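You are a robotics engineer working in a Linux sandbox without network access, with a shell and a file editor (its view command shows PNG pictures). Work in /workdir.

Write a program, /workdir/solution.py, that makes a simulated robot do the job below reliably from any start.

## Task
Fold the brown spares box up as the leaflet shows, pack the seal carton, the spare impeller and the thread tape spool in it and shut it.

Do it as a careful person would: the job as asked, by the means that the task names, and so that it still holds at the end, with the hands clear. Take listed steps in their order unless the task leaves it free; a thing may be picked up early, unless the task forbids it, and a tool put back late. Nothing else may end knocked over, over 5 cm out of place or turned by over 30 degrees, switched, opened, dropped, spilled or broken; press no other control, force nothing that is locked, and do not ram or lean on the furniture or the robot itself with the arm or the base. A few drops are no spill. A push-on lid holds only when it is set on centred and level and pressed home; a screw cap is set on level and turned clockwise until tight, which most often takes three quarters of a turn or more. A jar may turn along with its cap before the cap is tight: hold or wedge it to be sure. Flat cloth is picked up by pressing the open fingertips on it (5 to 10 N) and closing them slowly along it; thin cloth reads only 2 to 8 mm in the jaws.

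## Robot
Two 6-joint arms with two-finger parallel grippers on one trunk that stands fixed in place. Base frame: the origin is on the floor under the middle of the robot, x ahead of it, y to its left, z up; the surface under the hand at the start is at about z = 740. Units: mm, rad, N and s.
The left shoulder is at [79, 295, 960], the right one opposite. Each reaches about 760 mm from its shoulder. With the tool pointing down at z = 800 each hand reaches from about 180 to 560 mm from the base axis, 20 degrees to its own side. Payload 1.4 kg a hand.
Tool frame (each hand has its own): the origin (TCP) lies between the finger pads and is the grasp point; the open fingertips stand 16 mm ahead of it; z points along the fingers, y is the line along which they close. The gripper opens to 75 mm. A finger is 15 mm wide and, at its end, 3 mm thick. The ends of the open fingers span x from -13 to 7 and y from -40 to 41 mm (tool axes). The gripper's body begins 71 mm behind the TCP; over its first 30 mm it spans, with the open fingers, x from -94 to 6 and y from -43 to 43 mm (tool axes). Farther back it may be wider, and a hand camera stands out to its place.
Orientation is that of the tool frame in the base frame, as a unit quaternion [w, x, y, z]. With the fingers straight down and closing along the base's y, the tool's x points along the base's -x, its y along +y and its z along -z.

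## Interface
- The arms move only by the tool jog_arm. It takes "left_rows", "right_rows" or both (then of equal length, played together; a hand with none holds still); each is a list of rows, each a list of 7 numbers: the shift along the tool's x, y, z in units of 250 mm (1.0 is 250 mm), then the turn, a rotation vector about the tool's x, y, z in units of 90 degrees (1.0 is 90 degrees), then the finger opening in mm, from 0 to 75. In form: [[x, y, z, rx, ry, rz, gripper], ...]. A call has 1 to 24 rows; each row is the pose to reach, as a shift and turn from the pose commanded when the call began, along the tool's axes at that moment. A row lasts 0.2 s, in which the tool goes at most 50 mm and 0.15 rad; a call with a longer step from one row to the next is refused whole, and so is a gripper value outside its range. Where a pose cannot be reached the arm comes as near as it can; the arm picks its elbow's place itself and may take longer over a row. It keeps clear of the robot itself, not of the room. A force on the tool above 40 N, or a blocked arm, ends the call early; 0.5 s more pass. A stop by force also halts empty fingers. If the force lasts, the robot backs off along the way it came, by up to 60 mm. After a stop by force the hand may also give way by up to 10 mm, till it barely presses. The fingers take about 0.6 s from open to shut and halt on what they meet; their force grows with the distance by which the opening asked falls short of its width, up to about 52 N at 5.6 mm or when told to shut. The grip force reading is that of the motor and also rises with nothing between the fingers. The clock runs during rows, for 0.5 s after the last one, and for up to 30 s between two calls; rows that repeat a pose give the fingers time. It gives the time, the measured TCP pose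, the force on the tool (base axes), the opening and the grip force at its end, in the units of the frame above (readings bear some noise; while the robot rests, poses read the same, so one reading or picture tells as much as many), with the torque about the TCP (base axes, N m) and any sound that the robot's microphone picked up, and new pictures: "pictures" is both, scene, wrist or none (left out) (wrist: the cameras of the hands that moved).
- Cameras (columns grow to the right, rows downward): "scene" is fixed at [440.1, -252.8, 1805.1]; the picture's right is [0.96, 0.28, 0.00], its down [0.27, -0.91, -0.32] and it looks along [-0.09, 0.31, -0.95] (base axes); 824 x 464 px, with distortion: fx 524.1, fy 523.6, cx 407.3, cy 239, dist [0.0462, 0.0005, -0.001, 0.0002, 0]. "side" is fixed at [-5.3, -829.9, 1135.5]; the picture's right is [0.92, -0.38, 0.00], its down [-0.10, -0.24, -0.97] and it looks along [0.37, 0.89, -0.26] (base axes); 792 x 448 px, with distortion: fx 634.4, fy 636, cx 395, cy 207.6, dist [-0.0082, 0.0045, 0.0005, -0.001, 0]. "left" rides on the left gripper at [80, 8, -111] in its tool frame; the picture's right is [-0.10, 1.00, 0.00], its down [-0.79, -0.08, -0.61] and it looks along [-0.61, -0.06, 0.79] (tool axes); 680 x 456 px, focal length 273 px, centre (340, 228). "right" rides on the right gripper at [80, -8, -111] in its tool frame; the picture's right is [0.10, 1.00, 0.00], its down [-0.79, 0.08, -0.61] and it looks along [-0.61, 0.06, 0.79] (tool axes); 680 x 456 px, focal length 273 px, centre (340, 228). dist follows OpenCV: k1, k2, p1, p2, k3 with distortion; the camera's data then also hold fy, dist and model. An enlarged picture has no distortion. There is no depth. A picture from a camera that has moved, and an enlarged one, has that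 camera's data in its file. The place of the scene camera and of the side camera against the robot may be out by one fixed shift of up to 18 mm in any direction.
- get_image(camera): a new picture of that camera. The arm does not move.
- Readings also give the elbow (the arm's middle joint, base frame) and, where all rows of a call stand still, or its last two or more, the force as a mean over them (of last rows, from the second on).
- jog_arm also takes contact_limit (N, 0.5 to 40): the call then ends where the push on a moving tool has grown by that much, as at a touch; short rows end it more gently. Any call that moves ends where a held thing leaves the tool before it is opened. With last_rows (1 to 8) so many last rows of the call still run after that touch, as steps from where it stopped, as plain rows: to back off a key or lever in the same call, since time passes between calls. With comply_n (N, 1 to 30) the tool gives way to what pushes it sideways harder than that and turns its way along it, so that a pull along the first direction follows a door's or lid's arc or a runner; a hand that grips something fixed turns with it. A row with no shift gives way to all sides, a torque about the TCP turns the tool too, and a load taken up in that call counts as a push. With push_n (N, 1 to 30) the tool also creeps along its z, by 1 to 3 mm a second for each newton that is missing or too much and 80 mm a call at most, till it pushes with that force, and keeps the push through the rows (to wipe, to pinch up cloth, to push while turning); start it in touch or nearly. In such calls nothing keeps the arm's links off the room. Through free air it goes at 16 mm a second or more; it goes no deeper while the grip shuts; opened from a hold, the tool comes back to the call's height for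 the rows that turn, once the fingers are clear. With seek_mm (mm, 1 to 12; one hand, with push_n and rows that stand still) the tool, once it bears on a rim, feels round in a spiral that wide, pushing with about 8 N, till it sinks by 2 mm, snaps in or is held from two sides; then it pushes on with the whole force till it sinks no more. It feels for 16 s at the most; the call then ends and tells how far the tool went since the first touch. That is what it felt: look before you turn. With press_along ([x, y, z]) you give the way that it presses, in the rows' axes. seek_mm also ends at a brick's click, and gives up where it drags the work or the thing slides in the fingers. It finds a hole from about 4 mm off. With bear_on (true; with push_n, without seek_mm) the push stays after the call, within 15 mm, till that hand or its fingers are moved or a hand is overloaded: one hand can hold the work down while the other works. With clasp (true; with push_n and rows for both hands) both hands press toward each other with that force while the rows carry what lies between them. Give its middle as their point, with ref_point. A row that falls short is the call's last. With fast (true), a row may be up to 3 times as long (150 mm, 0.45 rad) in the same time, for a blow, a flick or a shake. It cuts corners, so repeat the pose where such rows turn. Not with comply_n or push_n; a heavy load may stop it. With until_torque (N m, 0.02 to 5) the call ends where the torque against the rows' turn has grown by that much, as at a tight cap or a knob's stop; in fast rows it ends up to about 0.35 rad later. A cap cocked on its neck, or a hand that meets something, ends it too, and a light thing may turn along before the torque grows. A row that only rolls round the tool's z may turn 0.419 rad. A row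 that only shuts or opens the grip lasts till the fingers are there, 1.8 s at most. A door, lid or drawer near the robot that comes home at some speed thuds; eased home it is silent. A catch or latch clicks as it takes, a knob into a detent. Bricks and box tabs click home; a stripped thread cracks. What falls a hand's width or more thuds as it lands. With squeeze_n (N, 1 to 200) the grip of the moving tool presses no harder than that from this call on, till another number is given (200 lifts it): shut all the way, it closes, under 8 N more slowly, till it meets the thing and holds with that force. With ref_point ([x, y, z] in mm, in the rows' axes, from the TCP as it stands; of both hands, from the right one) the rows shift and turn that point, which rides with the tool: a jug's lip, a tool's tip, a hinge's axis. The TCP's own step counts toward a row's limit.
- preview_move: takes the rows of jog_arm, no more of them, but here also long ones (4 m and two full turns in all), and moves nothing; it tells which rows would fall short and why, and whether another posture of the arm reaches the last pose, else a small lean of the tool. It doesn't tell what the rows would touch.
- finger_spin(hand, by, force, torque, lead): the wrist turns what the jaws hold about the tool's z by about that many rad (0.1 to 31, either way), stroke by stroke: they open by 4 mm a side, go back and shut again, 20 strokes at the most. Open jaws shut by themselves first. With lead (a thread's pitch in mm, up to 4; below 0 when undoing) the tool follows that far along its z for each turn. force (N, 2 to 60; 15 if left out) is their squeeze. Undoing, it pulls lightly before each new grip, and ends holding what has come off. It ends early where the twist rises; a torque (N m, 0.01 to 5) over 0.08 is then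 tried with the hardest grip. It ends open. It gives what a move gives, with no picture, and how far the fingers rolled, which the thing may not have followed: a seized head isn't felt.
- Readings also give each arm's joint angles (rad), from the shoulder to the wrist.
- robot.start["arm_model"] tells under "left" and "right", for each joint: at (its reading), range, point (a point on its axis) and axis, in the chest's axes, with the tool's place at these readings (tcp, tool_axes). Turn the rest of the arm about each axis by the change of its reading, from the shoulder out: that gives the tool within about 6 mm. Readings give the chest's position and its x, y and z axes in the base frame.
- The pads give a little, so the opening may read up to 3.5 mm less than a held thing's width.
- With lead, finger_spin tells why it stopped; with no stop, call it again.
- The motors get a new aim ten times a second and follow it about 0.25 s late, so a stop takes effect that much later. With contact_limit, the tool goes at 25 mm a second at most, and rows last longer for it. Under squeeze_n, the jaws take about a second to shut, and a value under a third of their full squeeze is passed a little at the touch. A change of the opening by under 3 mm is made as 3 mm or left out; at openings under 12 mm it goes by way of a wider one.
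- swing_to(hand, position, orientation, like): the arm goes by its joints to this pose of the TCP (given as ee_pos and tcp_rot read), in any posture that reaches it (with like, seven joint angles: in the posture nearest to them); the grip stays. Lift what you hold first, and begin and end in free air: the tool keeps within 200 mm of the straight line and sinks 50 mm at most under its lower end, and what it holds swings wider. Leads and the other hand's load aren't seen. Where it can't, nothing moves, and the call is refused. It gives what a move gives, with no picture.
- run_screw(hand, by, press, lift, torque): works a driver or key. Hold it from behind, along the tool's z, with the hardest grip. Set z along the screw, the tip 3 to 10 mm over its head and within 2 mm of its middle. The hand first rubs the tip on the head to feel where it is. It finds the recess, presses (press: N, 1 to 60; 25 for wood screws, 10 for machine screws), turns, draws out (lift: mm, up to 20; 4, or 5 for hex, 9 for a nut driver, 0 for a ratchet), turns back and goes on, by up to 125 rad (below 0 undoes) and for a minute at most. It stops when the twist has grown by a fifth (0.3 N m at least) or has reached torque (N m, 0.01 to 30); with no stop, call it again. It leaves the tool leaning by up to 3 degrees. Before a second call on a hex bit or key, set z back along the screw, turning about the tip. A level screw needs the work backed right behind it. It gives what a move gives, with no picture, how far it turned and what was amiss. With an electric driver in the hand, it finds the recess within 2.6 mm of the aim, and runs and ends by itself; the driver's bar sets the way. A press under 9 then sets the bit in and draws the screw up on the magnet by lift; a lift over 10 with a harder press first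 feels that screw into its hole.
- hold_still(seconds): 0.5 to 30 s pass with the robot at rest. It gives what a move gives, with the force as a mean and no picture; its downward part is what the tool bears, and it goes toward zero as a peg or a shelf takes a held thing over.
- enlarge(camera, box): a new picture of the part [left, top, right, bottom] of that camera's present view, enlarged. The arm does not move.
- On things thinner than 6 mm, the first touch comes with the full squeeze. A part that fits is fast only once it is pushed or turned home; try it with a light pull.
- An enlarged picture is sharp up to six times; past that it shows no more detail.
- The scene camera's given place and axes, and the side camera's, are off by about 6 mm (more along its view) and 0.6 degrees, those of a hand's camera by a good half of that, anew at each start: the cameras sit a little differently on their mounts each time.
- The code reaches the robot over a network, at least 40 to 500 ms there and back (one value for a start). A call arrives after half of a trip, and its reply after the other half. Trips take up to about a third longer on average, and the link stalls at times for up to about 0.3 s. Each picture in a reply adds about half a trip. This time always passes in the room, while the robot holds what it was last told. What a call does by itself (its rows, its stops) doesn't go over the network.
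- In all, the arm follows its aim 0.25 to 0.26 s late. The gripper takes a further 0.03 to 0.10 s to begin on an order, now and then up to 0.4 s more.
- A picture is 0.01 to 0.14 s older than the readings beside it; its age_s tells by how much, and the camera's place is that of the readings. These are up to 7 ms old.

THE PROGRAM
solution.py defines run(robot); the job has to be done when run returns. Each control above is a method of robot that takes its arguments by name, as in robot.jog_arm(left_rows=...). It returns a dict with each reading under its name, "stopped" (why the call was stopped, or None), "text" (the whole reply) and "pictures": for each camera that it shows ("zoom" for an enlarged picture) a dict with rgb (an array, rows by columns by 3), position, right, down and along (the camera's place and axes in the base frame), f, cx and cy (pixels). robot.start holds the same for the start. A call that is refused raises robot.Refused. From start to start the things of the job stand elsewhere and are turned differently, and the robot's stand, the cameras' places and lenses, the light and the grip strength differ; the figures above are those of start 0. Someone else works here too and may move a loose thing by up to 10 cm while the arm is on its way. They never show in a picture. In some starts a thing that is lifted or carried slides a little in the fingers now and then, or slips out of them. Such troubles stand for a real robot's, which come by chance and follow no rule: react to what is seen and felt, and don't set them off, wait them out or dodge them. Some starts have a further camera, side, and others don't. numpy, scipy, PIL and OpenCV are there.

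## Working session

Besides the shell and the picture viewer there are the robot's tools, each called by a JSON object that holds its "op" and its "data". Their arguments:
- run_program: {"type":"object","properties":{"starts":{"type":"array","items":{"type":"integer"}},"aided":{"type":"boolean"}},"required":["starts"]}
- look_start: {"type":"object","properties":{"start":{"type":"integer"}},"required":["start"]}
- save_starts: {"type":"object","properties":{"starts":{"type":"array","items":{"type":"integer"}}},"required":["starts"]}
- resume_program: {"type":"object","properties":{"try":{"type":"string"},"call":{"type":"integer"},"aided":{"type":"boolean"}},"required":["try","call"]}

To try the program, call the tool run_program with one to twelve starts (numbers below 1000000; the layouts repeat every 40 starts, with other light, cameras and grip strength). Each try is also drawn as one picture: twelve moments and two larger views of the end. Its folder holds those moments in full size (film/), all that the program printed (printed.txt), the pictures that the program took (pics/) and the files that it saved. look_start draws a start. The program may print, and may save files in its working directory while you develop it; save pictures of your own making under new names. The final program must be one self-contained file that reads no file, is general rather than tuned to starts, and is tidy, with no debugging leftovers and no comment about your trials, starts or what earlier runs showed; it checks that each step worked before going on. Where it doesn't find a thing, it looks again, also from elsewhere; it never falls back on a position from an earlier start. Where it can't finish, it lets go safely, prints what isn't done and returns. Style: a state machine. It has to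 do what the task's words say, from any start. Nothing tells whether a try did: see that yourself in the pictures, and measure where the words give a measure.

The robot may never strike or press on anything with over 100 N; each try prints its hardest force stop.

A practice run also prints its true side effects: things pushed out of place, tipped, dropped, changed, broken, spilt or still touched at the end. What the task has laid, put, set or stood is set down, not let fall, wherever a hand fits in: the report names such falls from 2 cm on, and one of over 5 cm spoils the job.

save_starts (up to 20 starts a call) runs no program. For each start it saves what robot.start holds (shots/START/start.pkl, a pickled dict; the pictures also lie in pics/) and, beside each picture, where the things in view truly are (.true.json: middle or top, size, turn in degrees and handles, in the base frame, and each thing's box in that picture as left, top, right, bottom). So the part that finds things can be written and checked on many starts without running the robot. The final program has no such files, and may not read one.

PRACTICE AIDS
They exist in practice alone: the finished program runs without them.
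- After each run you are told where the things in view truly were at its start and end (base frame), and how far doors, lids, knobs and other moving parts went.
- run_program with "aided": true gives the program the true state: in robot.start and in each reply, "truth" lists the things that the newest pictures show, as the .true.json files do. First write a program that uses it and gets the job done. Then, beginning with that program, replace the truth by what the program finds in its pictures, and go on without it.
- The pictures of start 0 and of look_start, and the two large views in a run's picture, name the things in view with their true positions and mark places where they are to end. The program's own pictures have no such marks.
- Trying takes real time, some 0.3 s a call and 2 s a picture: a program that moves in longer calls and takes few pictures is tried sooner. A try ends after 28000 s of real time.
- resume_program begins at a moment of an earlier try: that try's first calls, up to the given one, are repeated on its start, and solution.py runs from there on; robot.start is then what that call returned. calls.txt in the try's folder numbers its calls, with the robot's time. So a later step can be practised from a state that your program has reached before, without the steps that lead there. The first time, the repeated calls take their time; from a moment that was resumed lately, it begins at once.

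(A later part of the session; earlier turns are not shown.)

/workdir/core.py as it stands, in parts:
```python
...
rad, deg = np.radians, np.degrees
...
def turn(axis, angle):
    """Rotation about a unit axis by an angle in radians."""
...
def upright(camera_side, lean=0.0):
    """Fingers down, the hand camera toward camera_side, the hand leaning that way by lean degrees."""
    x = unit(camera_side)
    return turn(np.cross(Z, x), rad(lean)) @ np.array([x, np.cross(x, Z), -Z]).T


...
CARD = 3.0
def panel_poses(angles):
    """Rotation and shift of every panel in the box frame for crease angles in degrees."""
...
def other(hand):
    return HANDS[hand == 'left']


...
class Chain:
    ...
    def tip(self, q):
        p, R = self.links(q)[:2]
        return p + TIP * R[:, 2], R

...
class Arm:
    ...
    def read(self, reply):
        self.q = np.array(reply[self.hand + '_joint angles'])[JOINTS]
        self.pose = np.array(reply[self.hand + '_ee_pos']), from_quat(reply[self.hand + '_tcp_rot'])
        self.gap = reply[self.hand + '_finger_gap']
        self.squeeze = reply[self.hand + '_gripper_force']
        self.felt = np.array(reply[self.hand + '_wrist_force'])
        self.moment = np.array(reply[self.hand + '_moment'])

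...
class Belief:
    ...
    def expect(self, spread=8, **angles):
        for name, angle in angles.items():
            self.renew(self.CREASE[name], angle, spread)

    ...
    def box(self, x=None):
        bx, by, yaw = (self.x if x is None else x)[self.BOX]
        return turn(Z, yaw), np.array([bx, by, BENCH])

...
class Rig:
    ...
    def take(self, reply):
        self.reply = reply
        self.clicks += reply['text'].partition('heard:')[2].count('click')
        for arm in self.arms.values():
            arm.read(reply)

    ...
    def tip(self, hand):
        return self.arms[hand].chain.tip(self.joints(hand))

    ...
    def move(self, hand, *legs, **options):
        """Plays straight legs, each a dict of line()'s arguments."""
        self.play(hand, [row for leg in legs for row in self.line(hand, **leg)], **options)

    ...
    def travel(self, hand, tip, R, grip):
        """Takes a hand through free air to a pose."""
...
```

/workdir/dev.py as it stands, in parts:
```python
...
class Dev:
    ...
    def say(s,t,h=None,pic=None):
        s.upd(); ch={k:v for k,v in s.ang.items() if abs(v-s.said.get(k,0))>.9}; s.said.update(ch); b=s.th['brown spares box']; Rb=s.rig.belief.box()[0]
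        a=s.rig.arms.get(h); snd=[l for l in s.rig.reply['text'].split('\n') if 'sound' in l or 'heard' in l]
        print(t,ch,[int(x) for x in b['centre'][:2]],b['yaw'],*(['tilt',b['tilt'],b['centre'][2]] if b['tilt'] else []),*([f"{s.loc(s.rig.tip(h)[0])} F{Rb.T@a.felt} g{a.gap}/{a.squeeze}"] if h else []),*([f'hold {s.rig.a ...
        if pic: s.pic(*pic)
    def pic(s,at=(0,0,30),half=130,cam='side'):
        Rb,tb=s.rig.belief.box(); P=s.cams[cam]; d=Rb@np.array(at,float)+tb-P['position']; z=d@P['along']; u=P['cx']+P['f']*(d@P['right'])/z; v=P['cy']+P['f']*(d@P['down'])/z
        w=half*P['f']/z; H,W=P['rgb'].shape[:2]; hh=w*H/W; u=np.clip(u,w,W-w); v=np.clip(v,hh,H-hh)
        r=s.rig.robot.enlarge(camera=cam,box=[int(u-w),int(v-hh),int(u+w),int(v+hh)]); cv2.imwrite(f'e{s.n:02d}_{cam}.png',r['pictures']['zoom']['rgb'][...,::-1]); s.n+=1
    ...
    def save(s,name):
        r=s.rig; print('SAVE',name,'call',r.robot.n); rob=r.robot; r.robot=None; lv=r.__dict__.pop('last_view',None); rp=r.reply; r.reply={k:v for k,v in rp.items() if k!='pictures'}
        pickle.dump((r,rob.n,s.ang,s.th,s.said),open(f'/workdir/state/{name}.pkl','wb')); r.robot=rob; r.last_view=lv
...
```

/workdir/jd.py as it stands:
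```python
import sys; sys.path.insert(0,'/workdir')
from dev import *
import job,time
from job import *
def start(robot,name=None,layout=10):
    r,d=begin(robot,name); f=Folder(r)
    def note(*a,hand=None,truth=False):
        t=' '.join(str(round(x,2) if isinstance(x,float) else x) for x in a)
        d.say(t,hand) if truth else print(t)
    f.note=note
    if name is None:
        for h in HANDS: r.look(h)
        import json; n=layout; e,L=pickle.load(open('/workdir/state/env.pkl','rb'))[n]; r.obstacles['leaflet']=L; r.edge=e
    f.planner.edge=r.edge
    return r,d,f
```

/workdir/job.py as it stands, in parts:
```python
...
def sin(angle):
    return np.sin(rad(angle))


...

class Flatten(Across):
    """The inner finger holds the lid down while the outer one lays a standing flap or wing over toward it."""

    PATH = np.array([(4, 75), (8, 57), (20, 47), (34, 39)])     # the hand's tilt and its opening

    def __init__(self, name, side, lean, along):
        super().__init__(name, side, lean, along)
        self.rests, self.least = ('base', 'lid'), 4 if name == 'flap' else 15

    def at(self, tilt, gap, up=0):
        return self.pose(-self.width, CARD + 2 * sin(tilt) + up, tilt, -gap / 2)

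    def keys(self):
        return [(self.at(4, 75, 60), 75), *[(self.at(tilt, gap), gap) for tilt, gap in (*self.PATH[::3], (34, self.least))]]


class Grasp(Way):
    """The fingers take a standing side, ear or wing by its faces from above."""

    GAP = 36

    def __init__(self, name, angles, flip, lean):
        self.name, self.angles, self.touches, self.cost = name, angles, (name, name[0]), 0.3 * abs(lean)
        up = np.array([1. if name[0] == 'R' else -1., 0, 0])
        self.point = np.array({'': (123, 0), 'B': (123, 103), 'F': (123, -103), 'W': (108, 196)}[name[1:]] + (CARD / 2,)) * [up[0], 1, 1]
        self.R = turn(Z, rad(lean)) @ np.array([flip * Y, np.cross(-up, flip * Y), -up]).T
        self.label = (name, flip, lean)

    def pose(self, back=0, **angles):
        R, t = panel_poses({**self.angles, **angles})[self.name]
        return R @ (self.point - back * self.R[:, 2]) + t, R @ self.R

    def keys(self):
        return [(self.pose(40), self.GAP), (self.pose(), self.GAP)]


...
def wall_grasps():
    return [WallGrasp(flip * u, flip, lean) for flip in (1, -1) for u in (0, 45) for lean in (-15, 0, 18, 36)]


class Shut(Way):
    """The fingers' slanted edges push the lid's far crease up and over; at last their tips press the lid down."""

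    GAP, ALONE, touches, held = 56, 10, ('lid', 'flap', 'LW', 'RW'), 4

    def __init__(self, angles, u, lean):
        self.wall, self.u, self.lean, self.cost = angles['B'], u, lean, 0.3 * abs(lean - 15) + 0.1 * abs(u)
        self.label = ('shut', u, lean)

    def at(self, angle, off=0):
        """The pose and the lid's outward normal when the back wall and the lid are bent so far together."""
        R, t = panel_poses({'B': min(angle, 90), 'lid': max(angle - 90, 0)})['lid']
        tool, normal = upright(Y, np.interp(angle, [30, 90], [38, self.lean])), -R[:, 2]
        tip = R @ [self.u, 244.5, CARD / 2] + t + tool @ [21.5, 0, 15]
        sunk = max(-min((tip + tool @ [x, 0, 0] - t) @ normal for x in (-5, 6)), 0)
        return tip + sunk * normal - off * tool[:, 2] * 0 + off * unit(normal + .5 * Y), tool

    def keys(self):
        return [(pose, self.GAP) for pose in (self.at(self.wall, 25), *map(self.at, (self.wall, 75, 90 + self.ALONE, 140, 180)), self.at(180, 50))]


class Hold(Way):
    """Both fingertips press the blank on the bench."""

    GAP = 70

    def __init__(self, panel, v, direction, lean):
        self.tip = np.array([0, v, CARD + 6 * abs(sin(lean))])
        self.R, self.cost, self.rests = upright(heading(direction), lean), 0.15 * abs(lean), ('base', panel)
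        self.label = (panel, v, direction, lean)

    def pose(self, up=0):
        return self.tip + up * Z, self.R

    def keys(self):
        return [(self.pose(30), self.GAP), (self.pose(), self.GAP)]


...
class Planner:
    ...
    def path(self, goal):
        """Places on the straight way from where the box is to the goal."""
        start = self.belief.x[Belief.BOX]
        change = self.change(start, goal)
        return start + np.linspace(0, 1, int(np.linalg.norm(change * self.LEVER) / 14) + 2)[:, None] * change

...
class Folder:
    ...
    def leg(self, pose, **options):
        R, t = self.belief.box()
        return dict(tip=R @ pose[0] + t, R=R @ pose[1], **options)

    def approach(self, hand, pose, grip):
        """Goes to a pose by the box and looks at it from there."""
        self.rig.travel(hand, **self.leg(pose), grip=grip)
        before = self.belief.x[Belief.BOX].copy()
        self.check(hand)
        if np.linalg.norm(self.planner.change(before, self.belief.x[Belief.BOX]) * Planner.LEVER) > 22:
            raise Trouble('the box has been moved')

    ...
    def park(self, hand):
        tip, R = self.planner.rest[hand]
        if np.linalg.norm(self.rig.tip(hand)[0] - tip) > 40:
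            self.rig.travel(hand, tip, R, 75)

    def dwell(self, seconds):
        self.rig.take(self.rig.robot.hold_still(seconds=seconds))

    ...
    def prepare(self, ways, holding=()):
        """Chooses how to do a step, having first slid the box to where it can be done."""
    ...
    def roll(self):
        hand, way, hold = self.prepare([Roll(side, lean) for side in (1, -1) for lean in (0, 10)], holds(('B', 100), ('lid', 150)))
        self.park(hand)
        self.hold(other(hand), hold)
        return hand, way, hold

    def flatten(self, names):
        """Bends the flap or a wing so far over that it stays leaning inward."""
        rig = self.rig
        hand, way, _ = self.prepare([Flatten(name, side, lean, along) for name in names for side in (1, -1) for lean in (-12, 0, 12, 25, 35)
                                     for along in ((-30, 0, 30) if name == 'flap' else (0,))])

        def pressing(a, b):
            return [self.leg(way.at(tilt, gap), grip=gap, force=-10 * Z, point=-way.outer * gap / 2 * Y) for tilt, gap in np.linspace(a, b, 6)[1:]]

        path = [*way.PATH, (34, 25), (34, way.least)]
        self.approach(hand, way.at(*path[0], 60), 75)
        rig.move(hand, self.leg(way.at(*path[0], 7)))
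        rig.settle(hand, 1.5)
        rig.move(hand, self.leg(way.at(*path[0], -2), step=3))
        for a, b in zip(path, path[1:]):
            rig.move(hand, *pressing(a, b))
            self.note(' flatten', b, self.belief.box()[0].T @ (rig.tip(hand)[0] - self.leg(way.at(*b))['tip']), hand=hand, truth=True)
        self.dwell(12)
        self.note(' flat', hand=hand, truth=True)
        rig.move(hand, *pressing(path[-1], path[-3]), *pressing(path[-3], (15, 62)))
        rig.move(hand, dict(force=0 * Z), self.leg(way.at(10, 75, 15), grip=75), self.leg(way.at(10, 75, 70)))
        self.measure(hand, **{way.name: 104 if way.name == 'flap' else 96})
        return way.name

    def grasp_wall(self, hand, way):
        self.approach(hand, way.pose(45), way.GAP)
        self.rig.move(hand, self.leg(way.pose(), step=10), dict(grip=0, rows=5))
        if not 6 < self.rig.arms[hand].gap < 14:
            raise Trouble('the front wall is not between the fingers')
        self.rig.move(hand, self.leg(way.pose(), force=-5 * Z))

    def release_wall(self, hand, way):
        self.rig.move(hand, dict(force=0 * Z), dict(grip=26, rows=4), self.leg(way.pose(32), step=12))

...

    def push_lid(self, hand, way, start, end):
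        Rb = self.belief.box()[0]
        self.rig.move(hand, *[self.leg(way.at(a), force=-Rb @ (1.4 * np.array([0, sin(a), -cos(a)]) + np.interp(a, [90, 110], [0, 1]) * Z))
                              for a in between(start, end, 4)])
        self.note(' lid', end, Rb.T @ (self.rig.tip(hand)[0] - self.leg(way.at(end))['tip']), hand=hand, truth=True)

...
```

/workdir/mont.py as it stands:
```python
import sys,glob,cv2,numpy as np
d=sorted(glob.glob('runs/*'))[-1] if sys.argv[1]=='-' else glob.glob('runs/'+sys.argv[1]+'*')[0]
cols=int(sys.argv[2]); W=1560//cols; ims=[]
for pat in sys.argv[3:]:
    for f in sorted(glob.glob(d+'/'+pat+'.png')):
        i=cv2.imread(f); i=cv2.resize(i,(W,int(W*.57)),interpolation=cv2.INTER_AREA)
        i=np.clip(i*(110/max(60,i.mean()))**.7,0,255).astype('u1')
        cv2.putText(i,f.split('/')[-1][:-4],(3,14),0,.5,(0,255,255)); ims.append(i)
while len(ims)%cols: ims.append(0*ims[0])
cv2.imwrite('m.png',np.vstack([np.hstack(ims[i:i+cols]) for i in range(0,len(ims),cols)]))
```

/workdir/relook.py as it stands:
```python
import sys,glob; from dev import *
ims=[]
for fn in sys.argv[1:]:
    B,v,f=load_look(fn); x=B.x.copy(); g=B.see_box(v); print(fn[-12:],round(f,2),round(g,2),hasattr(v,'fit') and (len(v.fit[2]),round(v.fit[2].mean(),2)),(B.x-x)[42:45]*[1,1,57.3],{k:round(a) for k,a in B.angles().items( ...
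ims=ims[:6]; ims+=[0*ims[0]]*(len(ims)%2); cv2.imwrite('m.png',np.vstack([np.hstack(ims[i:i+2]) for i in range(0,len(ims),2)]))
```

```bash
cd /workdir && grep -ohE "'(L|R|flap|LW|RW|LB|RB|LF|RF|I|T|F|B|lid)': 1[4-8][0-9]\.[0-9]" runs/*/printed.txt | sort -t: -k2 -n | tail -12; python mont.py 062 2 'e0*'; ls runs/062_start10 | head -30
```

```text
'R': 147.6
'RB': 147.6
'RB': 147.6
'LF': 147.7
'LB': 147.8
'LF': 147.8
'LF': 147.9
'R': 148.1
'flap': 148.6
'LW': 148.7
'RW': 150.0
'flap': 152.1
calls.txt
e00_side.png
e01_side.png
film
film.png
look000.pkl
look001.pkl
look002.pkl
look003.pkl
look004.pkl
look005.pkl
look006.pkl
look007.pkl
look008.pkl
look009.pkl
look010X.pkl
pics
printed.txt
solution.py
```

View /workdir/m.png

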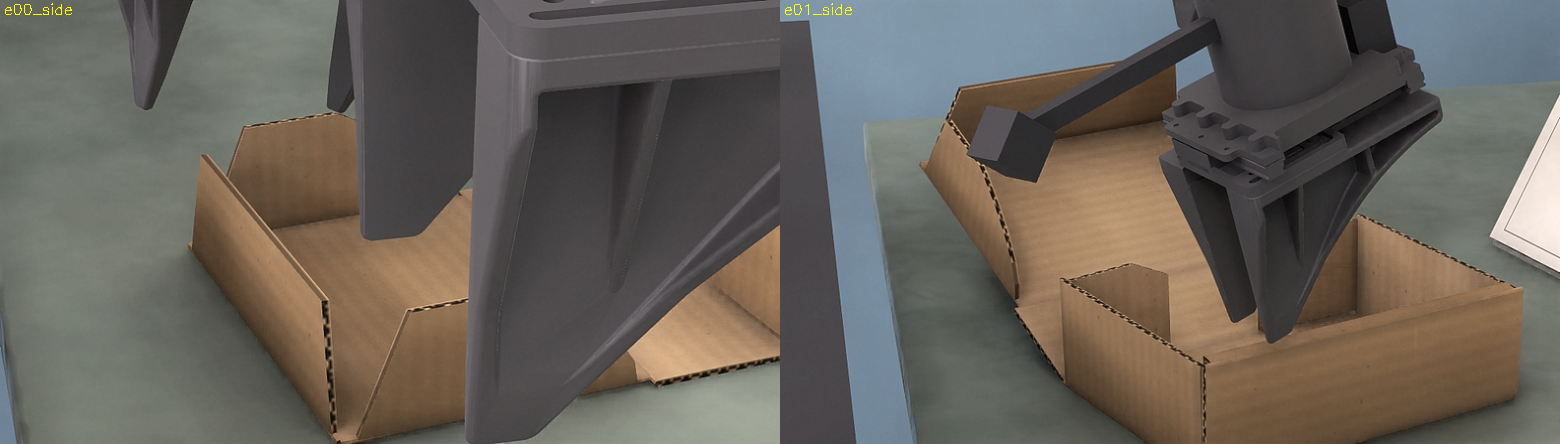

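```bash
cd /workdir
python relook.py runs/062_start10/look001.pkl runs/062_start10/look003.pkl runs/062_start10/look006.pkl runs/062_start10/look008.pkl runs/062_start10/look009.pkl runs/062_start10/look010X.pkl
```

```text
/look001.pkl 0.73 0.73 (132, np.float64(0.73)) [-5.8 -1.8 -0.1] {'R': 90, 'L': 89, 'RB': 86, 'RF': 87, 'LB': 87, 'LF': 87, 'F': 90, 'T': 81, 'I': 98, 'flap': 102, 'RW': 89, 'LW': 90}
/look003.pkl 0.99 0.99 (100, np.float64(0.99)) [9.5 0.6 1. ] {'R': 90, 'L': 89, 'RB': 86, 'RF': 87, 'LB': 87, 'LF': 87, 'F': 91, 'T': 81, 'I': 98, 'flap': 102, 'RW': 89, 'LW': 90}
/look006.pkl 0.93 0.93 (181, np.float64(0.93)) [ 0.4  1.2 -0.1] {'R': 90, 'L': 89, 'RB': 86, 'RF': 87, 'LB': 88, 'LF': 87, 'F': 89, 'T': 81, 'I': 98, 'B': 23, 'flap': 99, 'RW': 89, 'LW': 90}
/look008.pkl 0.96 0.96 (85, np.float64(0.96)) [ 1.4 -0.9  0.5] {'R': 90, 'L': 89, 'RB': 86, 'RF': 87, 'LB': 88, 'LF': 87, 'F': 89, 'T': 81, 'I': 98, 'B': 22, 'flap': 99, 'RW': 89, 'LW': 90}
/look009.pkl 0.93 0.93 (168, np.float64(0.93)) [-0.1 -0.4  0.3] {'R': 90, 'L': 89, 'RB': 87, 'RF': 87, 'LB': 88, 'LF': 88, 'F': 89, 'T': 81, 'I': 98, 'B': 22, 'flap': 98, 'RW': 90, 'LW': 90}
look010X.pkl 0 0 (36, np.float64(0.33)) [0. 0. 0.] {'R': 90, 'L': 89, 'RB': 87, 'RF': 87, 'LB': 88, 'LF': 88, 'F': 89, 'T': 81, 'I': 98, 'B': 22, 'flap': 98, 'RW': 90, 'LW': 90}
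```

View /workdir/m.png

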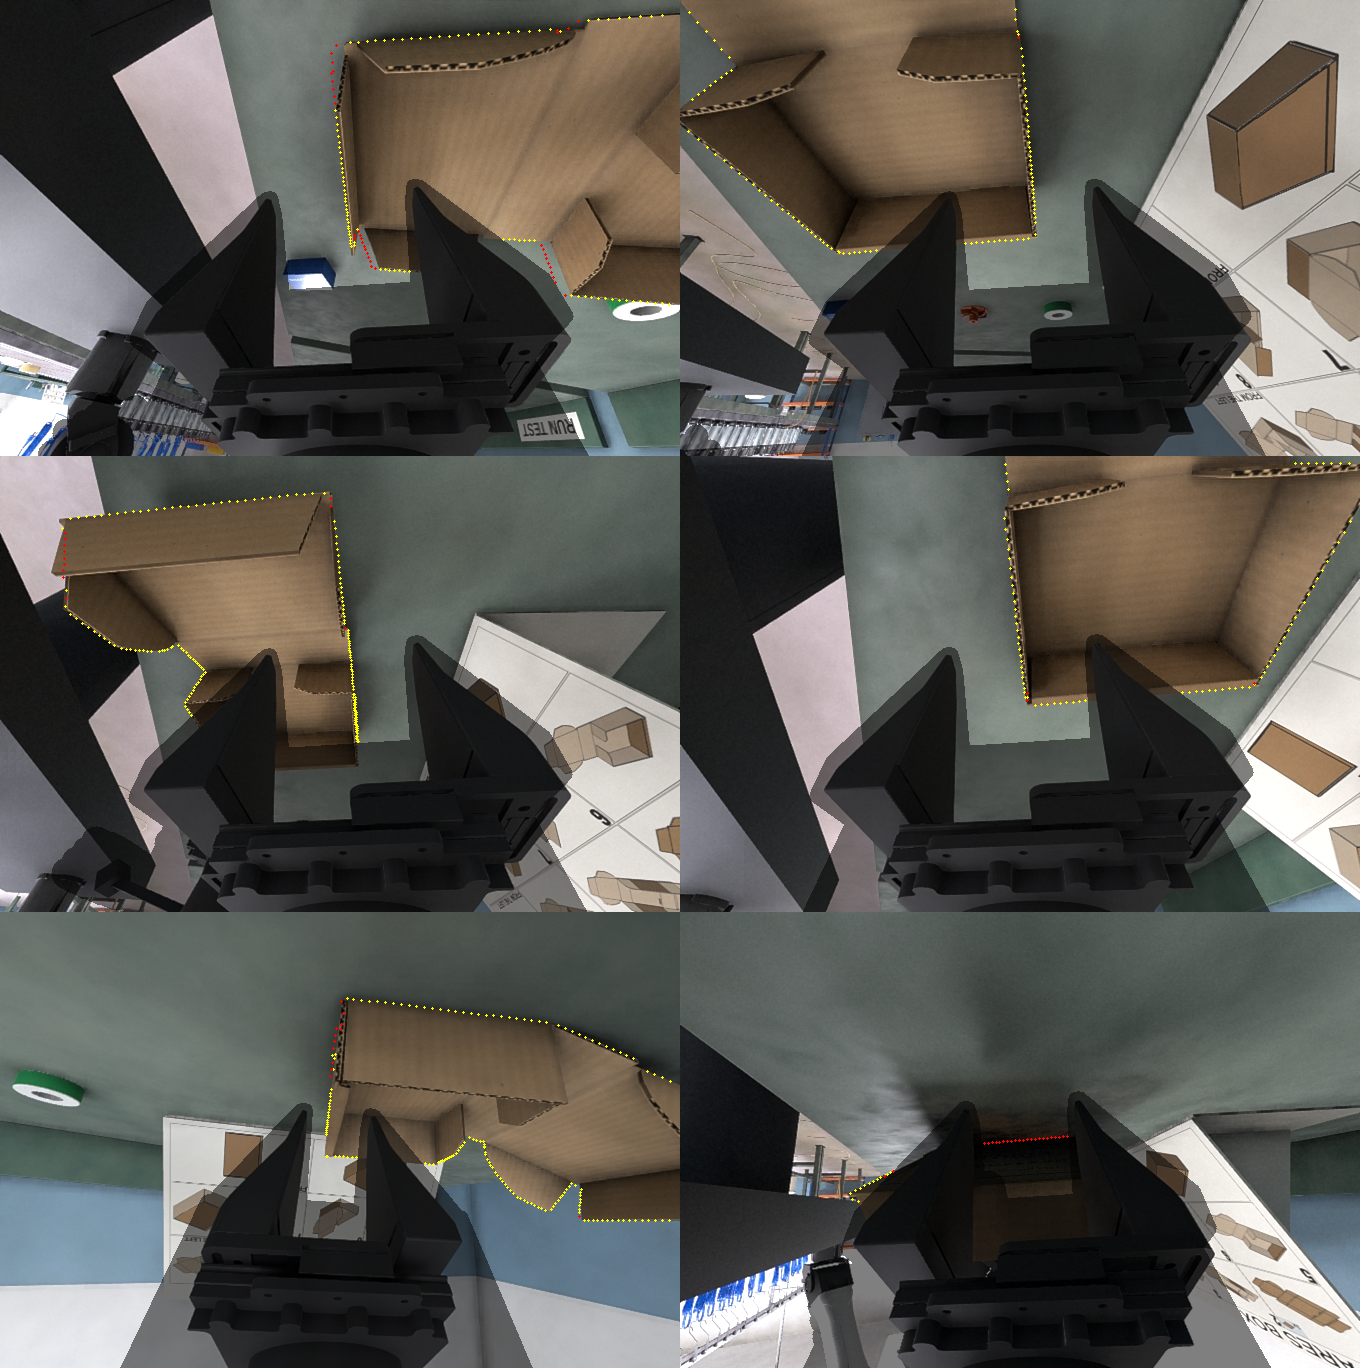

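```bash
cd /workdir && python - <<'E'
s=open('job.py').read()
a=s.index('class Flatten(Across)'); b=s.index('class Grasp(Way)'); s=s[:a]+s[b:]
a=s.index('    def flatten(self'); b=s.index('    def grasp_wall('); s=s[:a]+s[b:]
a=s.index('class Shut(Way)'); b=s.index('class Hold(Way)')
s=s[:a]+'''class Shut(Way):
    """The jaws straddle the lid's far crease. The rear finger pushes the lid over, the front one bends the flap inward."""

    # the angles of the back wall and of the lid, the hand's tilt toward the front, the opening
    RAISE = np.array([(20, 0, -35, 75), (88, 0, -35, 75), (90, 10, -35, 75)])
    CLOSE = np.array([(90, 10, -35, 75), (90, 10, -35, 47), (90, 10, -24, 38), (92, 40, 8, 38), (90, 74, 40, 38), (90, 74, 25, 44),
                      (90, 76, 5, 58), (90, 92, 0, 60)])
    REACH, touches, held = 31, ('lid', 'flap', 'LW', 'RW'), 4

    def __init__(self, angles, side, lean, u):
        self.start, self.u, self.cost = (angles['B'], angles['lid'], -35, 75), u, 0.3 * abs(lean) + 0.1 * abs(u)
        self.R, self.lower = upright(side * X, lean), 6 * abs(sin(lean))
        self.rear = np.sign(self.R[1, 1])
        self.label = ('shut', side, lean, u)

    def at(self, wall, lid, tilt, gap, back=0):
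        R, t = panel_poses({'B': wall, 'lid': lid})['lid']
        tool, slope = turn(X, rad(tilt)) @ self.R, turn(X, rad(max(wall + lid, 90 + tilt)))
        rear_tip = R @ [self.u, 244.5, CARD / 2] + t - slope @ [0, self.REACH, CARD / 2] + (self.lower + back) * turn(X, rad(tilt))[:, 2]
        return rear_tip - self.rear * gap / 2 * tool[:, 1], tool

    def keys(self):
        return [(self.at(*self.start, 70), 75), *[(self.at(*k), k[3]) for k in (self.start, *self.CLOSE[[0, 2, 3, 4, 7]])],
                (self.at(*self.CLOSE[-1], 60), 75)]


'''+s[b:]
a=s.index('    def push_lid(self')
s=s[:a]+'''    def push_lid(self, hand, way, path):
        Rb = self.belief.box()[0]
        for a, b in zip(path, path[1:]):
            steps = np.linspace(a, b, int(np.abs((b - a) / [5, 5, 5, 7]).max()) + 2)[1:]
            self.rig.move(hand, *[self.leg(way.at(*k), grip=k[3], force=1.8 * Rb @ turn(X, rad(k[0] + k[1]))[:, 2], point=way.rear * k[3] / 2 * Y)
                                  for k in steps])
            self.note(' lid', b, Rb.T @ (self.rig.tip(hand)[0] - self.leg(way.at(*b))['tip']), hand=hand, truth=True)

    def shut(self):
        rig, angles = self.rig, self.belief.angles()
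        hand, way, hold = self.prepare([Shut(angles, side, lean, u) for side in (1, -1) for u in (-25, 0, 25) for lean in (-12, 0, 12, 25)], wall_grasps())
        self.park(hand)
        self.grasp_wall(other(hand), hold)
        self.approach(hand, way.at(*way.start, 70), 75)
        angles = self.belief.angles()
        start = np.array([angles['B'], angles['lid'], -35, 75])
        rig.move(hand, self.leg(way.at(*start - [3, 0, 0, 0]), step=10))
        self.push_lid(hand, way, [start, *way.RAISE[1:]])
        self.dwell(5)
        self.push_lid(hand, way, way.CLOSE[:3])
        self.release_wall(other(hand), hold)
        self.park(other(hand))
        self.note(' alone', hand=hand, truth=True)
        self.save('alone')
        self.push_lid(hand, way, way.CLOSE[2:])
        rig.move(hand, self.leg(way.at(*way.CLOSE[-1]), force=-8 * Z))
        self.note(' pressed', hand=hand, truth=True)
        self.dwell(15)
        rig.move(hand, dict(force=0 * Z, rows=3), self.leg(way.at(*way.CLOSE[-1], 12), step=2))
        self.note(' off', hand=hand, truth=True)
        rig.move(hand, self.leg(way.at(*way.CLOSE[-1], 60), step=4))
        self.note(' off', hand=hand, truth=True)
'''
open('job.py','w').write(s)
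s=open('jd.py').read()
s=s.replace("f.note=note","f.note=note; f.save=d.save")
open('jd.py','w').write(s)
E
cat > solution.py <<'E'
import sys; sys.path.insert(0,'/workdir')
from jd import *
def run(robot):
    r,d,f=start(robot,'lifted'); B=r.belief; B.expect(1,flap=91)
    note=f.note
    def n2(*a,**k):
        note(*a,**k)
        if a[0] in(' lid',' alone',' pressed',' off'): d.pic((0,10,100),170)
    f.note=n2
    f.shut(); d.pic((0,0,50),150,'scene'); f.dwell(10); d.say('end')
E
time python dry.py 10 v
```

```text
calls 2 ['']Traceback (most recent call last):
  File "/workdir/dry.py", line 26, in <module>
    with contextlib.redirect_stdout(f): runpy.run_path('/workdir/solution.py')['run'](F)
                                        ~~~~~~~~~~~~~~~~~~~~~~~~~~~~~~~~~~~~~~~~~~~~~^^^
  File "/workdir/solution.py", line 10, in run
    f.shut(); d.pic((0,0,50),150,'scene'); f.dwell(10); d.say('end')
    ~~~~~~^^
  File "/workdir/job.py", line 759, in shut
    hand, way, hold = self.prepare([Shut(angles, side, lean, u) for side in (1, -1) for u in (-25, 0, 25) for lean in (-12, 0, 12, 25)], wall_grasps())
                      ~~~~~~~~~~~~^^^^^^^^^^^^^^^^^^^^^^^^^^^^^^^^^^^^^^^^^^^^^^^^^^^^^^^^^^^^^^^^^^^^^^^^^^^^^^^^^^^^^^^^^^^^^^^^^^^^^^^^^^^^^^^^^^^^^
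  File "/workdir/job.py", line 504, in prepare
    route = next((route for route in routes if route is not None), None)
  File "/workdir/job.py", line 504, in <genexpr>
    route = next((route for route in routes if route is not None), None)
                                     ^^^^^^
  File "/workdir/job.py", line 503, in <genexpr>
    routes = (planner.station(ways, holding, wanted) for wanted in (.22, .14, .09))
              ~~~~~~~~~~~~~~~^^^^^^^^^^^^^^^^^^^^^^^
  File "/workdir/job.py", line 412, in station
    held = not holding or np.array([way.holds for way in ways]) @ self.reaches(other(hand), holding, self.grid[cells[left]], wanted)
                          ~~~~~~~~~~~~~~~~~~~~~~~~~~~~~~~~~~~~~~^~~~~~~~~~~~~~~~~~~~~~~~~~~~~~~~~~~~~~~~~~~~~~~~~~~~~~~~~~~~~~~~~~~~
ValueError: matmul: Input operand 1 has a mismatch in its core dimension 0, with gufunc signature (n?,k),(k,m?)->(n?,m?) (size 16 is different from 0)

real	0m1.020s
user	0m0.869s
sys	0m0.339s
```

```bash
cd /workdir && sed -i "s/REACH, touches, held = 31, ('lid', 'flap', 'LW', 'RW'), 4/REACH, touches, held = 31, ('lid', 'flap', 'LW', 'RW', 'F', 'T', 'I', 'LF', 'RF'), 4/" job.py && time python dry.py 10 v
```

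```text
calls 34 ["slide left ('L', 1, 0) [420. 120.] 360.32", "plan left ('shut', -1, 25, 25) ('wall', -45, -1, 36)", '']
real	0m2.085s
user	0m1.962s
sys	0m0.323s
```

{"op": "resume_program", "data": {"try": "062_start10", "call": 649, "aided": true}}

```text
start 10: the program ran to its end; ended at 1431 s after 82 calls; force stops 0; side effects: sp box lid is still touched; picture: runs/063_start10/film.png
truly, at the start (base frame, mm): brown spares box middle [392.0, -16.0, 741.0], turned 45.0 degrees; seal carton middle [253.0, -260.0, 752.0], turned 23.0 degrees; brown spares box inside top [391.0, -15.0, 743.0], turned 45.0 degrees; spare impeller middle [469.0, -253.0, 751.0], turned -74.0 degrees; thread tape spool middle [620.0, -203.0, 749.0], turned -129.0 degrees; brown spares box left back ear middle [246.0, -31.0, 741.0], turned to 0.0 degrees (shut 90.0, open 0.0); brown spares box back wall middle [326.0, 50.0, 741.0], turned to -0.0 degrees (shut 90.0, open 0.0); brown spares box left front ear middle [377.0, -162.0, 741.0], turned to -0.0 degrees (shut 90.0, open 0.0); brown spares box left lid wing middle [188.0, 43.0, 741.0], turned to 0.0 degrees (shut 90.0, open 0.0); brown spares box lid middle [263.0, 113.0, 741.0], turned to -0.0 degrees (shut 90.0, open 0.0); brown spares box left side middle [311.0, -97.0, 741.0], turned to -0.0 degrees (shut 90.0, open 0.0); brown spares box lid flap middle [203.0, 173.0, 741.0], turned to 0.0 degrees (shut 90.0, open 0.0); brown spares box right back ear middle [407.0, 130.0, 741.0], turned to 0.0 degrees (shut 90.0, open 0.0); brown spares box right lid wing middle [333.0, 188.0, 741.0], turned to 0.0 degrees (shut 90.0, open 0.0); brown spares box front wall middle [459.0, -83.0, 741.0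], turned to -0.0 degrees (shut 90.0, open 0.0); brown spares box wall top middle [481.0, -105.0, 741.0], turned to -0.0 degrees (shut 90.0, open 0.0)
truly, at the end (base frame, mm): brown spares box middle [430.0, 93.0, 741.0], turned -3.0 degrees; seal carton middle [253.0, -260.0, 752.0], turned 23.0 degrees; spare impeller middle [469.0, -253.0, 751.0], turned -74.0 degrees; thread tape spool middle [620.0, -203.0, 749.0], turned -129.0 degrees; brown spares box lid flap middle [428.0, 56.0, 868.0], turned to 67.6 degrees (shut 90.0, open 0.0); brown spares box lid middle [432.0, 122.0, 837.0], turned to 56.8 degrees (shut 90.0, open 0.0); brown spares box right lid wing middle [513.0, 102.0, 824.0], turned to 89.1 degrees (shut 90.0, open 0.0); brown spares box wall top middle [427.0, 29.0, 797.0], turned to 81.3 degrees (shut 90.0, open 0.0); brown spares box inner wall middle [427.0, 33.0, 770.0], turned to 97.9 degrees (shut 90.0, open 0.0); brown spares box front wall middle [427.0, 26.0, 769.0], turned to 89.6 degrees (shut 90.0, open 0.0); brown spares box right front ear middle [484.0, 26.0, 769.0], turned to 89.6 degrees (shut 90.0, open 0.0); brown spares box left lid wing middle [349.0, 111.0, 824.0], turned to 88.5 degrees (shut 90.0, open 0.0); brown spares box right side middle [517.0, 88.0, 769.0], turned to 90.3 degrees (shut 90.0, open 0.0); brown spares box right back ear middle [491.0, 153.0, 769.0], turned to 89.2 degrees (shut 90.0, open 0.0); brown spares box back wall middle [434.0, 163.0, 769.0], turned to 81.0 degrees (shut 90.0, open 0.0); brown spares box left side middle [344.0, 97.0, 769.0], turned to 89.0 degrees (shut 90.0, open 0.0)
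truly, parts that move: brown spares box left back ear turns from 90 (shut) to 0 (open) degrees: 0 at the start, 0 to 90 on the way, 89.6 at the end; brown spares box back wall turns from 90 (shut) to 0 (open) degrees: -0 at the start, -0.5 to 90.4 on the way, 81 at the end; brown spares box left front ear turns from 90 (shut) to 0 (open) degrees: -0 at the start, -0 to 90 on the way, 89.6 at the end; brown spares box left lid wing turns from 90 (shut) to 0 (open) degrees: 0 at the start, 0 to 88.8 on the way, 88.5 at the end; brown spares box lid turns from 90 (shut) to 0 (open) degrees: -0 at the start, -0.3 to 85.5 on the way, 56.8 at the end; brown spares box left side turns from 90 (shut) to 0 (open) degrees: -0 at the start, -0 to 89 on the way, 89 at the end; brown spares box lid flap turns from 90 (shut) to 0 (open) degrees: 0 at the start, 0 to 152.1 on the way, 67.6 at the end; brown spares box right back ear turns from 90 (shut) to 0 (open) degrees: 0 at the start, 0 to 90 on the way, 89.2 at the end
slide left ('L', 1, 0) [420. 120.] 360.32
 seen {} fit 0.96 {'B': 21.7} [429, 119] 1.0
plan left ('shut', -1, 25, 25) ('wall', -45, -1, 36)
 lid [ 88   0 -35  75] [ 1.3 -1.5  9.4] {'LB': 89.0, 'B': 82.5, 'lid': 8.1} [429, 118] 1.0 tilt 1 742.0 [ 26.3  42.3 181.4] F[-0.4  0.7 -1.4] g74.8/0.0 hold 6.0
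 lid [ 90  10 -35  75] [ 1.  -4.8 10.8] {'LB': 90.0, 'B': 90.4, 'lid': 9.9} [429, 118] 1.0 [ 26.   17.9 181.7] F[-1.3  1.1  0.5] g74.8/0.3 hold 6.2
 lid [ 90  10 -35  47] [ 2.  -5.1 10.6] {} [429, 118] 1.0 [ 27.   29.1 173.5] F[1.4 0.3 1. ] g47.0/0.1 hold 6.2
 lid [ 90  10 -24  38] [ 2.1 -3.9  9.5] {} [429, 118] 1.0 [ 27.1  31.8 166.9] F[-1.4  1.   0.3] g38.2/0.0 hold 6.1
 alone {'lid': 6.6, 'flap': 94.2, 'RB': 89.6} [429, 111] -1.0 [ 27.6  30.1 167.4] F[-0.2  1.2 -0.3] g38.2/0.1
SAVE alone call 694
 lid [92 40  8 38] [ 5.2 -6.7 13.5] {'lid': 26.3, 'flap': 117.8} [431, 91] -2.0 [ 30.2 -21.7 139.3] F[-2.5  2.1  1.7] g38.4/1.1
 lid [90 74 40 38] [ 3.9 -7.6  8.4] {'lid': 65.2, 'flap': 128.2} [430, 97] -2.0 [ 28.9 -45.2  81.5] F[-1.   2.   1.1] g38.0/0.8
 lid [90 74 25 44] [ 2.5 -3.9  5.8] {'B': 88.5, 'lid': 68.2, 'flap': 115.2} [429, 99] -1.0 [ 27.5 -46.4  82.2] F[ 2.  -2.9  1.1] g44.4/0.4
 lid [90 76  5 58] [ 0.7 -2.2  6.1] {'B': 90.4, 'lid': 67.2, 'flap': 91.8} [429, 99] -1.0 [ 25.7 -53.6  86.4] F[ 3.3 -2.3  0.8] g57.6/0.6
 lid [90 92  0 60] [ 1.6 -4.2 10.4] {'lid': 83.7, 'flap': 47.0} [429, 100] -1.0 [ 26.6 -59.6  67.9] F[-1.2 -1.3  5. ] g60.6/0.1
 pressed {'flap': 43.2} [430, 100] -1.0 [ 26.  -59.9  68.1] F[ 1.5 -1.5  6.8] g60.4/0.0
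 off {'B': 88.7, 'lid': 78.9, 'flap': 62.2} [430, 100] -1.0 [ 27.6 -55.2  76.8] F[ 0.2  0.5 -0.9] g60.8/0.1
 off {'B': 81.3, 'lid': 56.9, 'flap': 67.6} [430, 93] -3.0 [ 26.4 -54.9 123.4] F[ 0.2  0.5 -0.8] g60.8/0.2
end {} [430, 93] -3.0
```

```bash
cd /workdir && tail -n 30 runs/055_start10/printed.txt | cut -c1-220; cat runs/057_start10/solution.py; head -n 24 runs/057_start10/printed.txt | cut -c1-200; sed -n 390,400p runs/057_start10/calls.txt | cut -c1-200; python mont.py 063 4 'e0*' 'e1*'
```

```text
begin {} [386, 38] 6.0 [  -3.9 -121.9  106.6] F[-0.7  0.4 -1.1] g74.8/0.1 hold 11.7
 roll [ 45  85 -20  30   2   1] [-1.2  5.6  1.1] {'F': 55.9, 'T': 56.5, 'I': 22.2} [386, 38] 6.0 [ -1.2 -87.   76.1] F[-1.3 -1.9 -0.4] g30.2/0.2 hold 10.3
 roll [ 65  92 -18  55   2   2] [-2.6  5.  -0.2] {'F': 70.6, 'T': 64.6, 'I': 25.1} [386, 38] 6.0 [ -2.6 -69.5  65.4] F[ 0.3 -1.6  0.6] g55.0/0.0 hold 10.6
 roll [ 85  98 -12  56   2   3] [-3.4  3.3 -2.7] {'LF': 89.2, 'L': 86.6, 'F': 86.2, 'T': 72.0, 'RF': 89.2, 'I': 28.4} [386, 38] 6.0 [ -3.4 -47.2  50.1] F[-0.5 -1.9  1.5] g55.0/0.0 hold 10.5
 roll [ 90 115  -4  50   1   4] [-3.4  0.9 -2.6] {'L': 88.2, 'T': 83.0, 'R': 88.2, 'I': 36.0} [386, 38] 6.0 [ -3.4 -45.4  37.2] F[-2.  -1.2  2.8] g49.2/1.7 hold 10.6
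 roll [ 90 135   0  40   0   4] [-4.1 -0.8 -2.5] {'L': 89.9, 'F': 88.7, 'T': 96.1, 'R': 89.9, 'I': 39.1} [386, 38] 6.0 [ -4.1 -49.9  26.9] F[-2.3 -1.8  4.5] g39.8/0.4 hold 11.4
 down {'T': 97.1, 'I': 55.0} [386, 38] 6.0 [ -1.9 -52.6   9.6] F[ 0.2 -0.5  3.1] g34.4/1.3 hold 11.0
  # 379 stopped in row 10 (right hand): the held thing left the tool; the commanded pose is now the measured one
 shut {'L': 89.0, 'T': 79.5, 'I': 99.6} [387, 38] 6.0 [  0.9 -62.9  12.4] F[ 1.4 -0.1  0.3] g12.2/0.5 hold 1.0
  # 384 heard: click, click
8 {'F': 89.7, 'T': 80.7} [387, 38] 6.0 [  1.9 -63.3  11.7] F[1.  0.4 0. ] g8.8/22.7 hold 0.4
4 {} [387, 38] 6.0 [  1.9 -63.3  11.8] F[-0.3  0.4  0.2] g8.4/51.7 hold 0.9
open {'I': 98.4} [387, 38] 6.0 [  0.2 -64.5  78.5] F[-0.2 -0.7 -1.4] g74.4/0.0 hold 0.6
 seen {'F': '88+-0.9', 'T': '88+-4.0', 'I': '92+-4.0'} fit 0.99 {} [387, 38] 6.0
SAVE rolled call 397
import sys; sys.path.insert(0,'/workdir')
from jd import *
def run(robot):
    r,d,f=start(robot,'rolled'); B=r.belief; B.expect(.5,F=89.6,T=81,I=98.4)
    a=r.arms['left']; a.command=a.pose; a.aim=None
    for i in range(7):
        left=[n for n in('RW','LW','flap') if B.angles()[n]<75]
        if not left: break
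        f.stand(left); d.pic((0,150,30),160); d.save(f'wing{i}')
    d.save('wings')
plan left ('flap', -1, 12, 0, 149) None
pinched -2.0 4 [44.4, 42.6, 41.6, 41.2] {'flap': 46.7, 'RB': 87.0} [387, 31] 6.0
 seen {'flap': '20+-1.5'} fit 0.99 {'flap': 18.6} [387, 28] 6.0
 held 11.47 {'flap': 148.6} [387, 28] 6.0 [  3.3 209.8  24.1] F[-1.2  1.2  4.9] g1.8/48.1
 seen {'flap': '91+-1.1'} fit 1.00 {'flap': 88.7} [388, 31] 6.0
SAVE wing0 call 438
slide left ('L', 1, 0) [420.  40.] 25.51
 seen {} fit 0.96 {} [428, 38] 26.0
plan left ('RW', -1, 12, 0, 149) None
pinched -2.5 3 [44.8, 43.4, 41.8, 40.0] {'LB': 86.8, 'RW': 47.8} [423, 35] 26.0
 seen {'RW': '19+-1.1'} fit 0.98 {'RW': 19.4} [422, 34] 27.0
 seen {'RW': '17+-2.0'} fit 0.98 {} [410, 26] 29.0
SAVE wing1 call 477
plan left ('RW', -1, 0, 0, 149) None
 held 9.18 {'LW': 1.2, 'RW': 54.5} [396, 20] 29.0 [ 91.6 195.8  37.2] F[ 1.4 -1.4  0.3] g2.6/51.5
Traceback (most recent call last):
  File "solution.py", line 9, in run
    f.stand(left); d.pic((0,150,30),160); d.save(f'wing{i}')
    ~~~~~~~^^^^^^
  File "/workdir/job.py", line 577, in stand
390 816.6 s jog_arm
391 816.7 s get_image
392 816.8 s get_image
393 816.9 s enlarge
394 818.5 s jog_arm
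395 818.6 s get_image
396 818.8 s get_image
397 818.9 s get_image
398 819.0 s get_image
399 819.1 s get_image
400 824.9 s jog_arm
```

View /workdir/m.png

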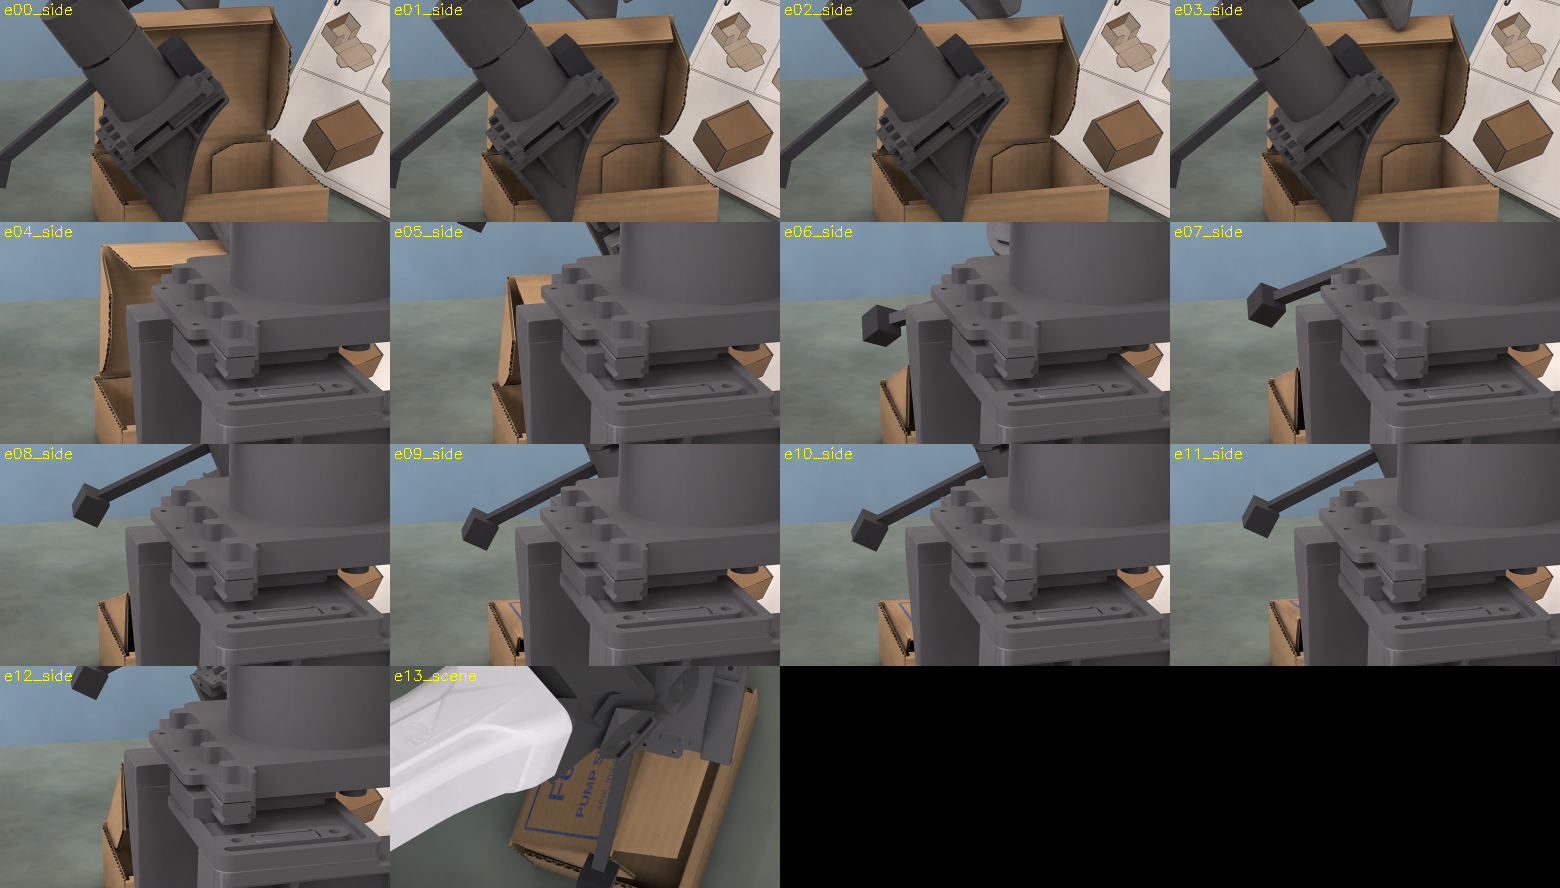

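```bash
cd /workdir && cat > solution.py <<'E'
import sys; sys.path.insert(0,'/workdir')
from jd import *
def run(robot):
    r,d,f=start(robot,'lifted'); B=r.belief
    def err(h): a=r.arms[h]; return r.tip(h)[0]-a.chain.tip(r.aim(h))[0]
    h='left'; a=r.arms[h]
    f.park('right'); hold=Hold('base',0,0,0)
    r.travel('right',np.array([380,-150,770.]),upright(X),70); r.move('right',dict(tip=np.array([380,-150,738.]),step=4)); r.move('right',dict(tip=np.array([380,-150,740.]),force=-10*Z))
    print('right F',r.arms['right'].felt)
    spots=[(np.array([400,200,950.]),upright(X,10)),(np.array([330,400,900.]),upright(-X,0)),(np.array([520,250,960.]),upright(-X,25))]
    for k in range(2):
        for t,R in spots: r.travel(h,t,R,75); print('err',err(h))
        if k: break
        x=r.robot.preview_move(left_rows=[[0,0,0,0,0,0,75]]); print({k:v for k,v in x.items() if k!='pictures'})
        p,R=a.command; t0=r.reply['time']
        r.take(r.robot.swing_to(hand=h,position=p.tolist(),orientation=np.roll(Rotation.from_matrix(R).as_quat(),1).tolist(),like=r.reply[h+'_joint angles']))
        print('swung',r.reply['time']-t0,err(h),'right F',r.arms['right'].felt)
E
```

```text
(no output)
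```

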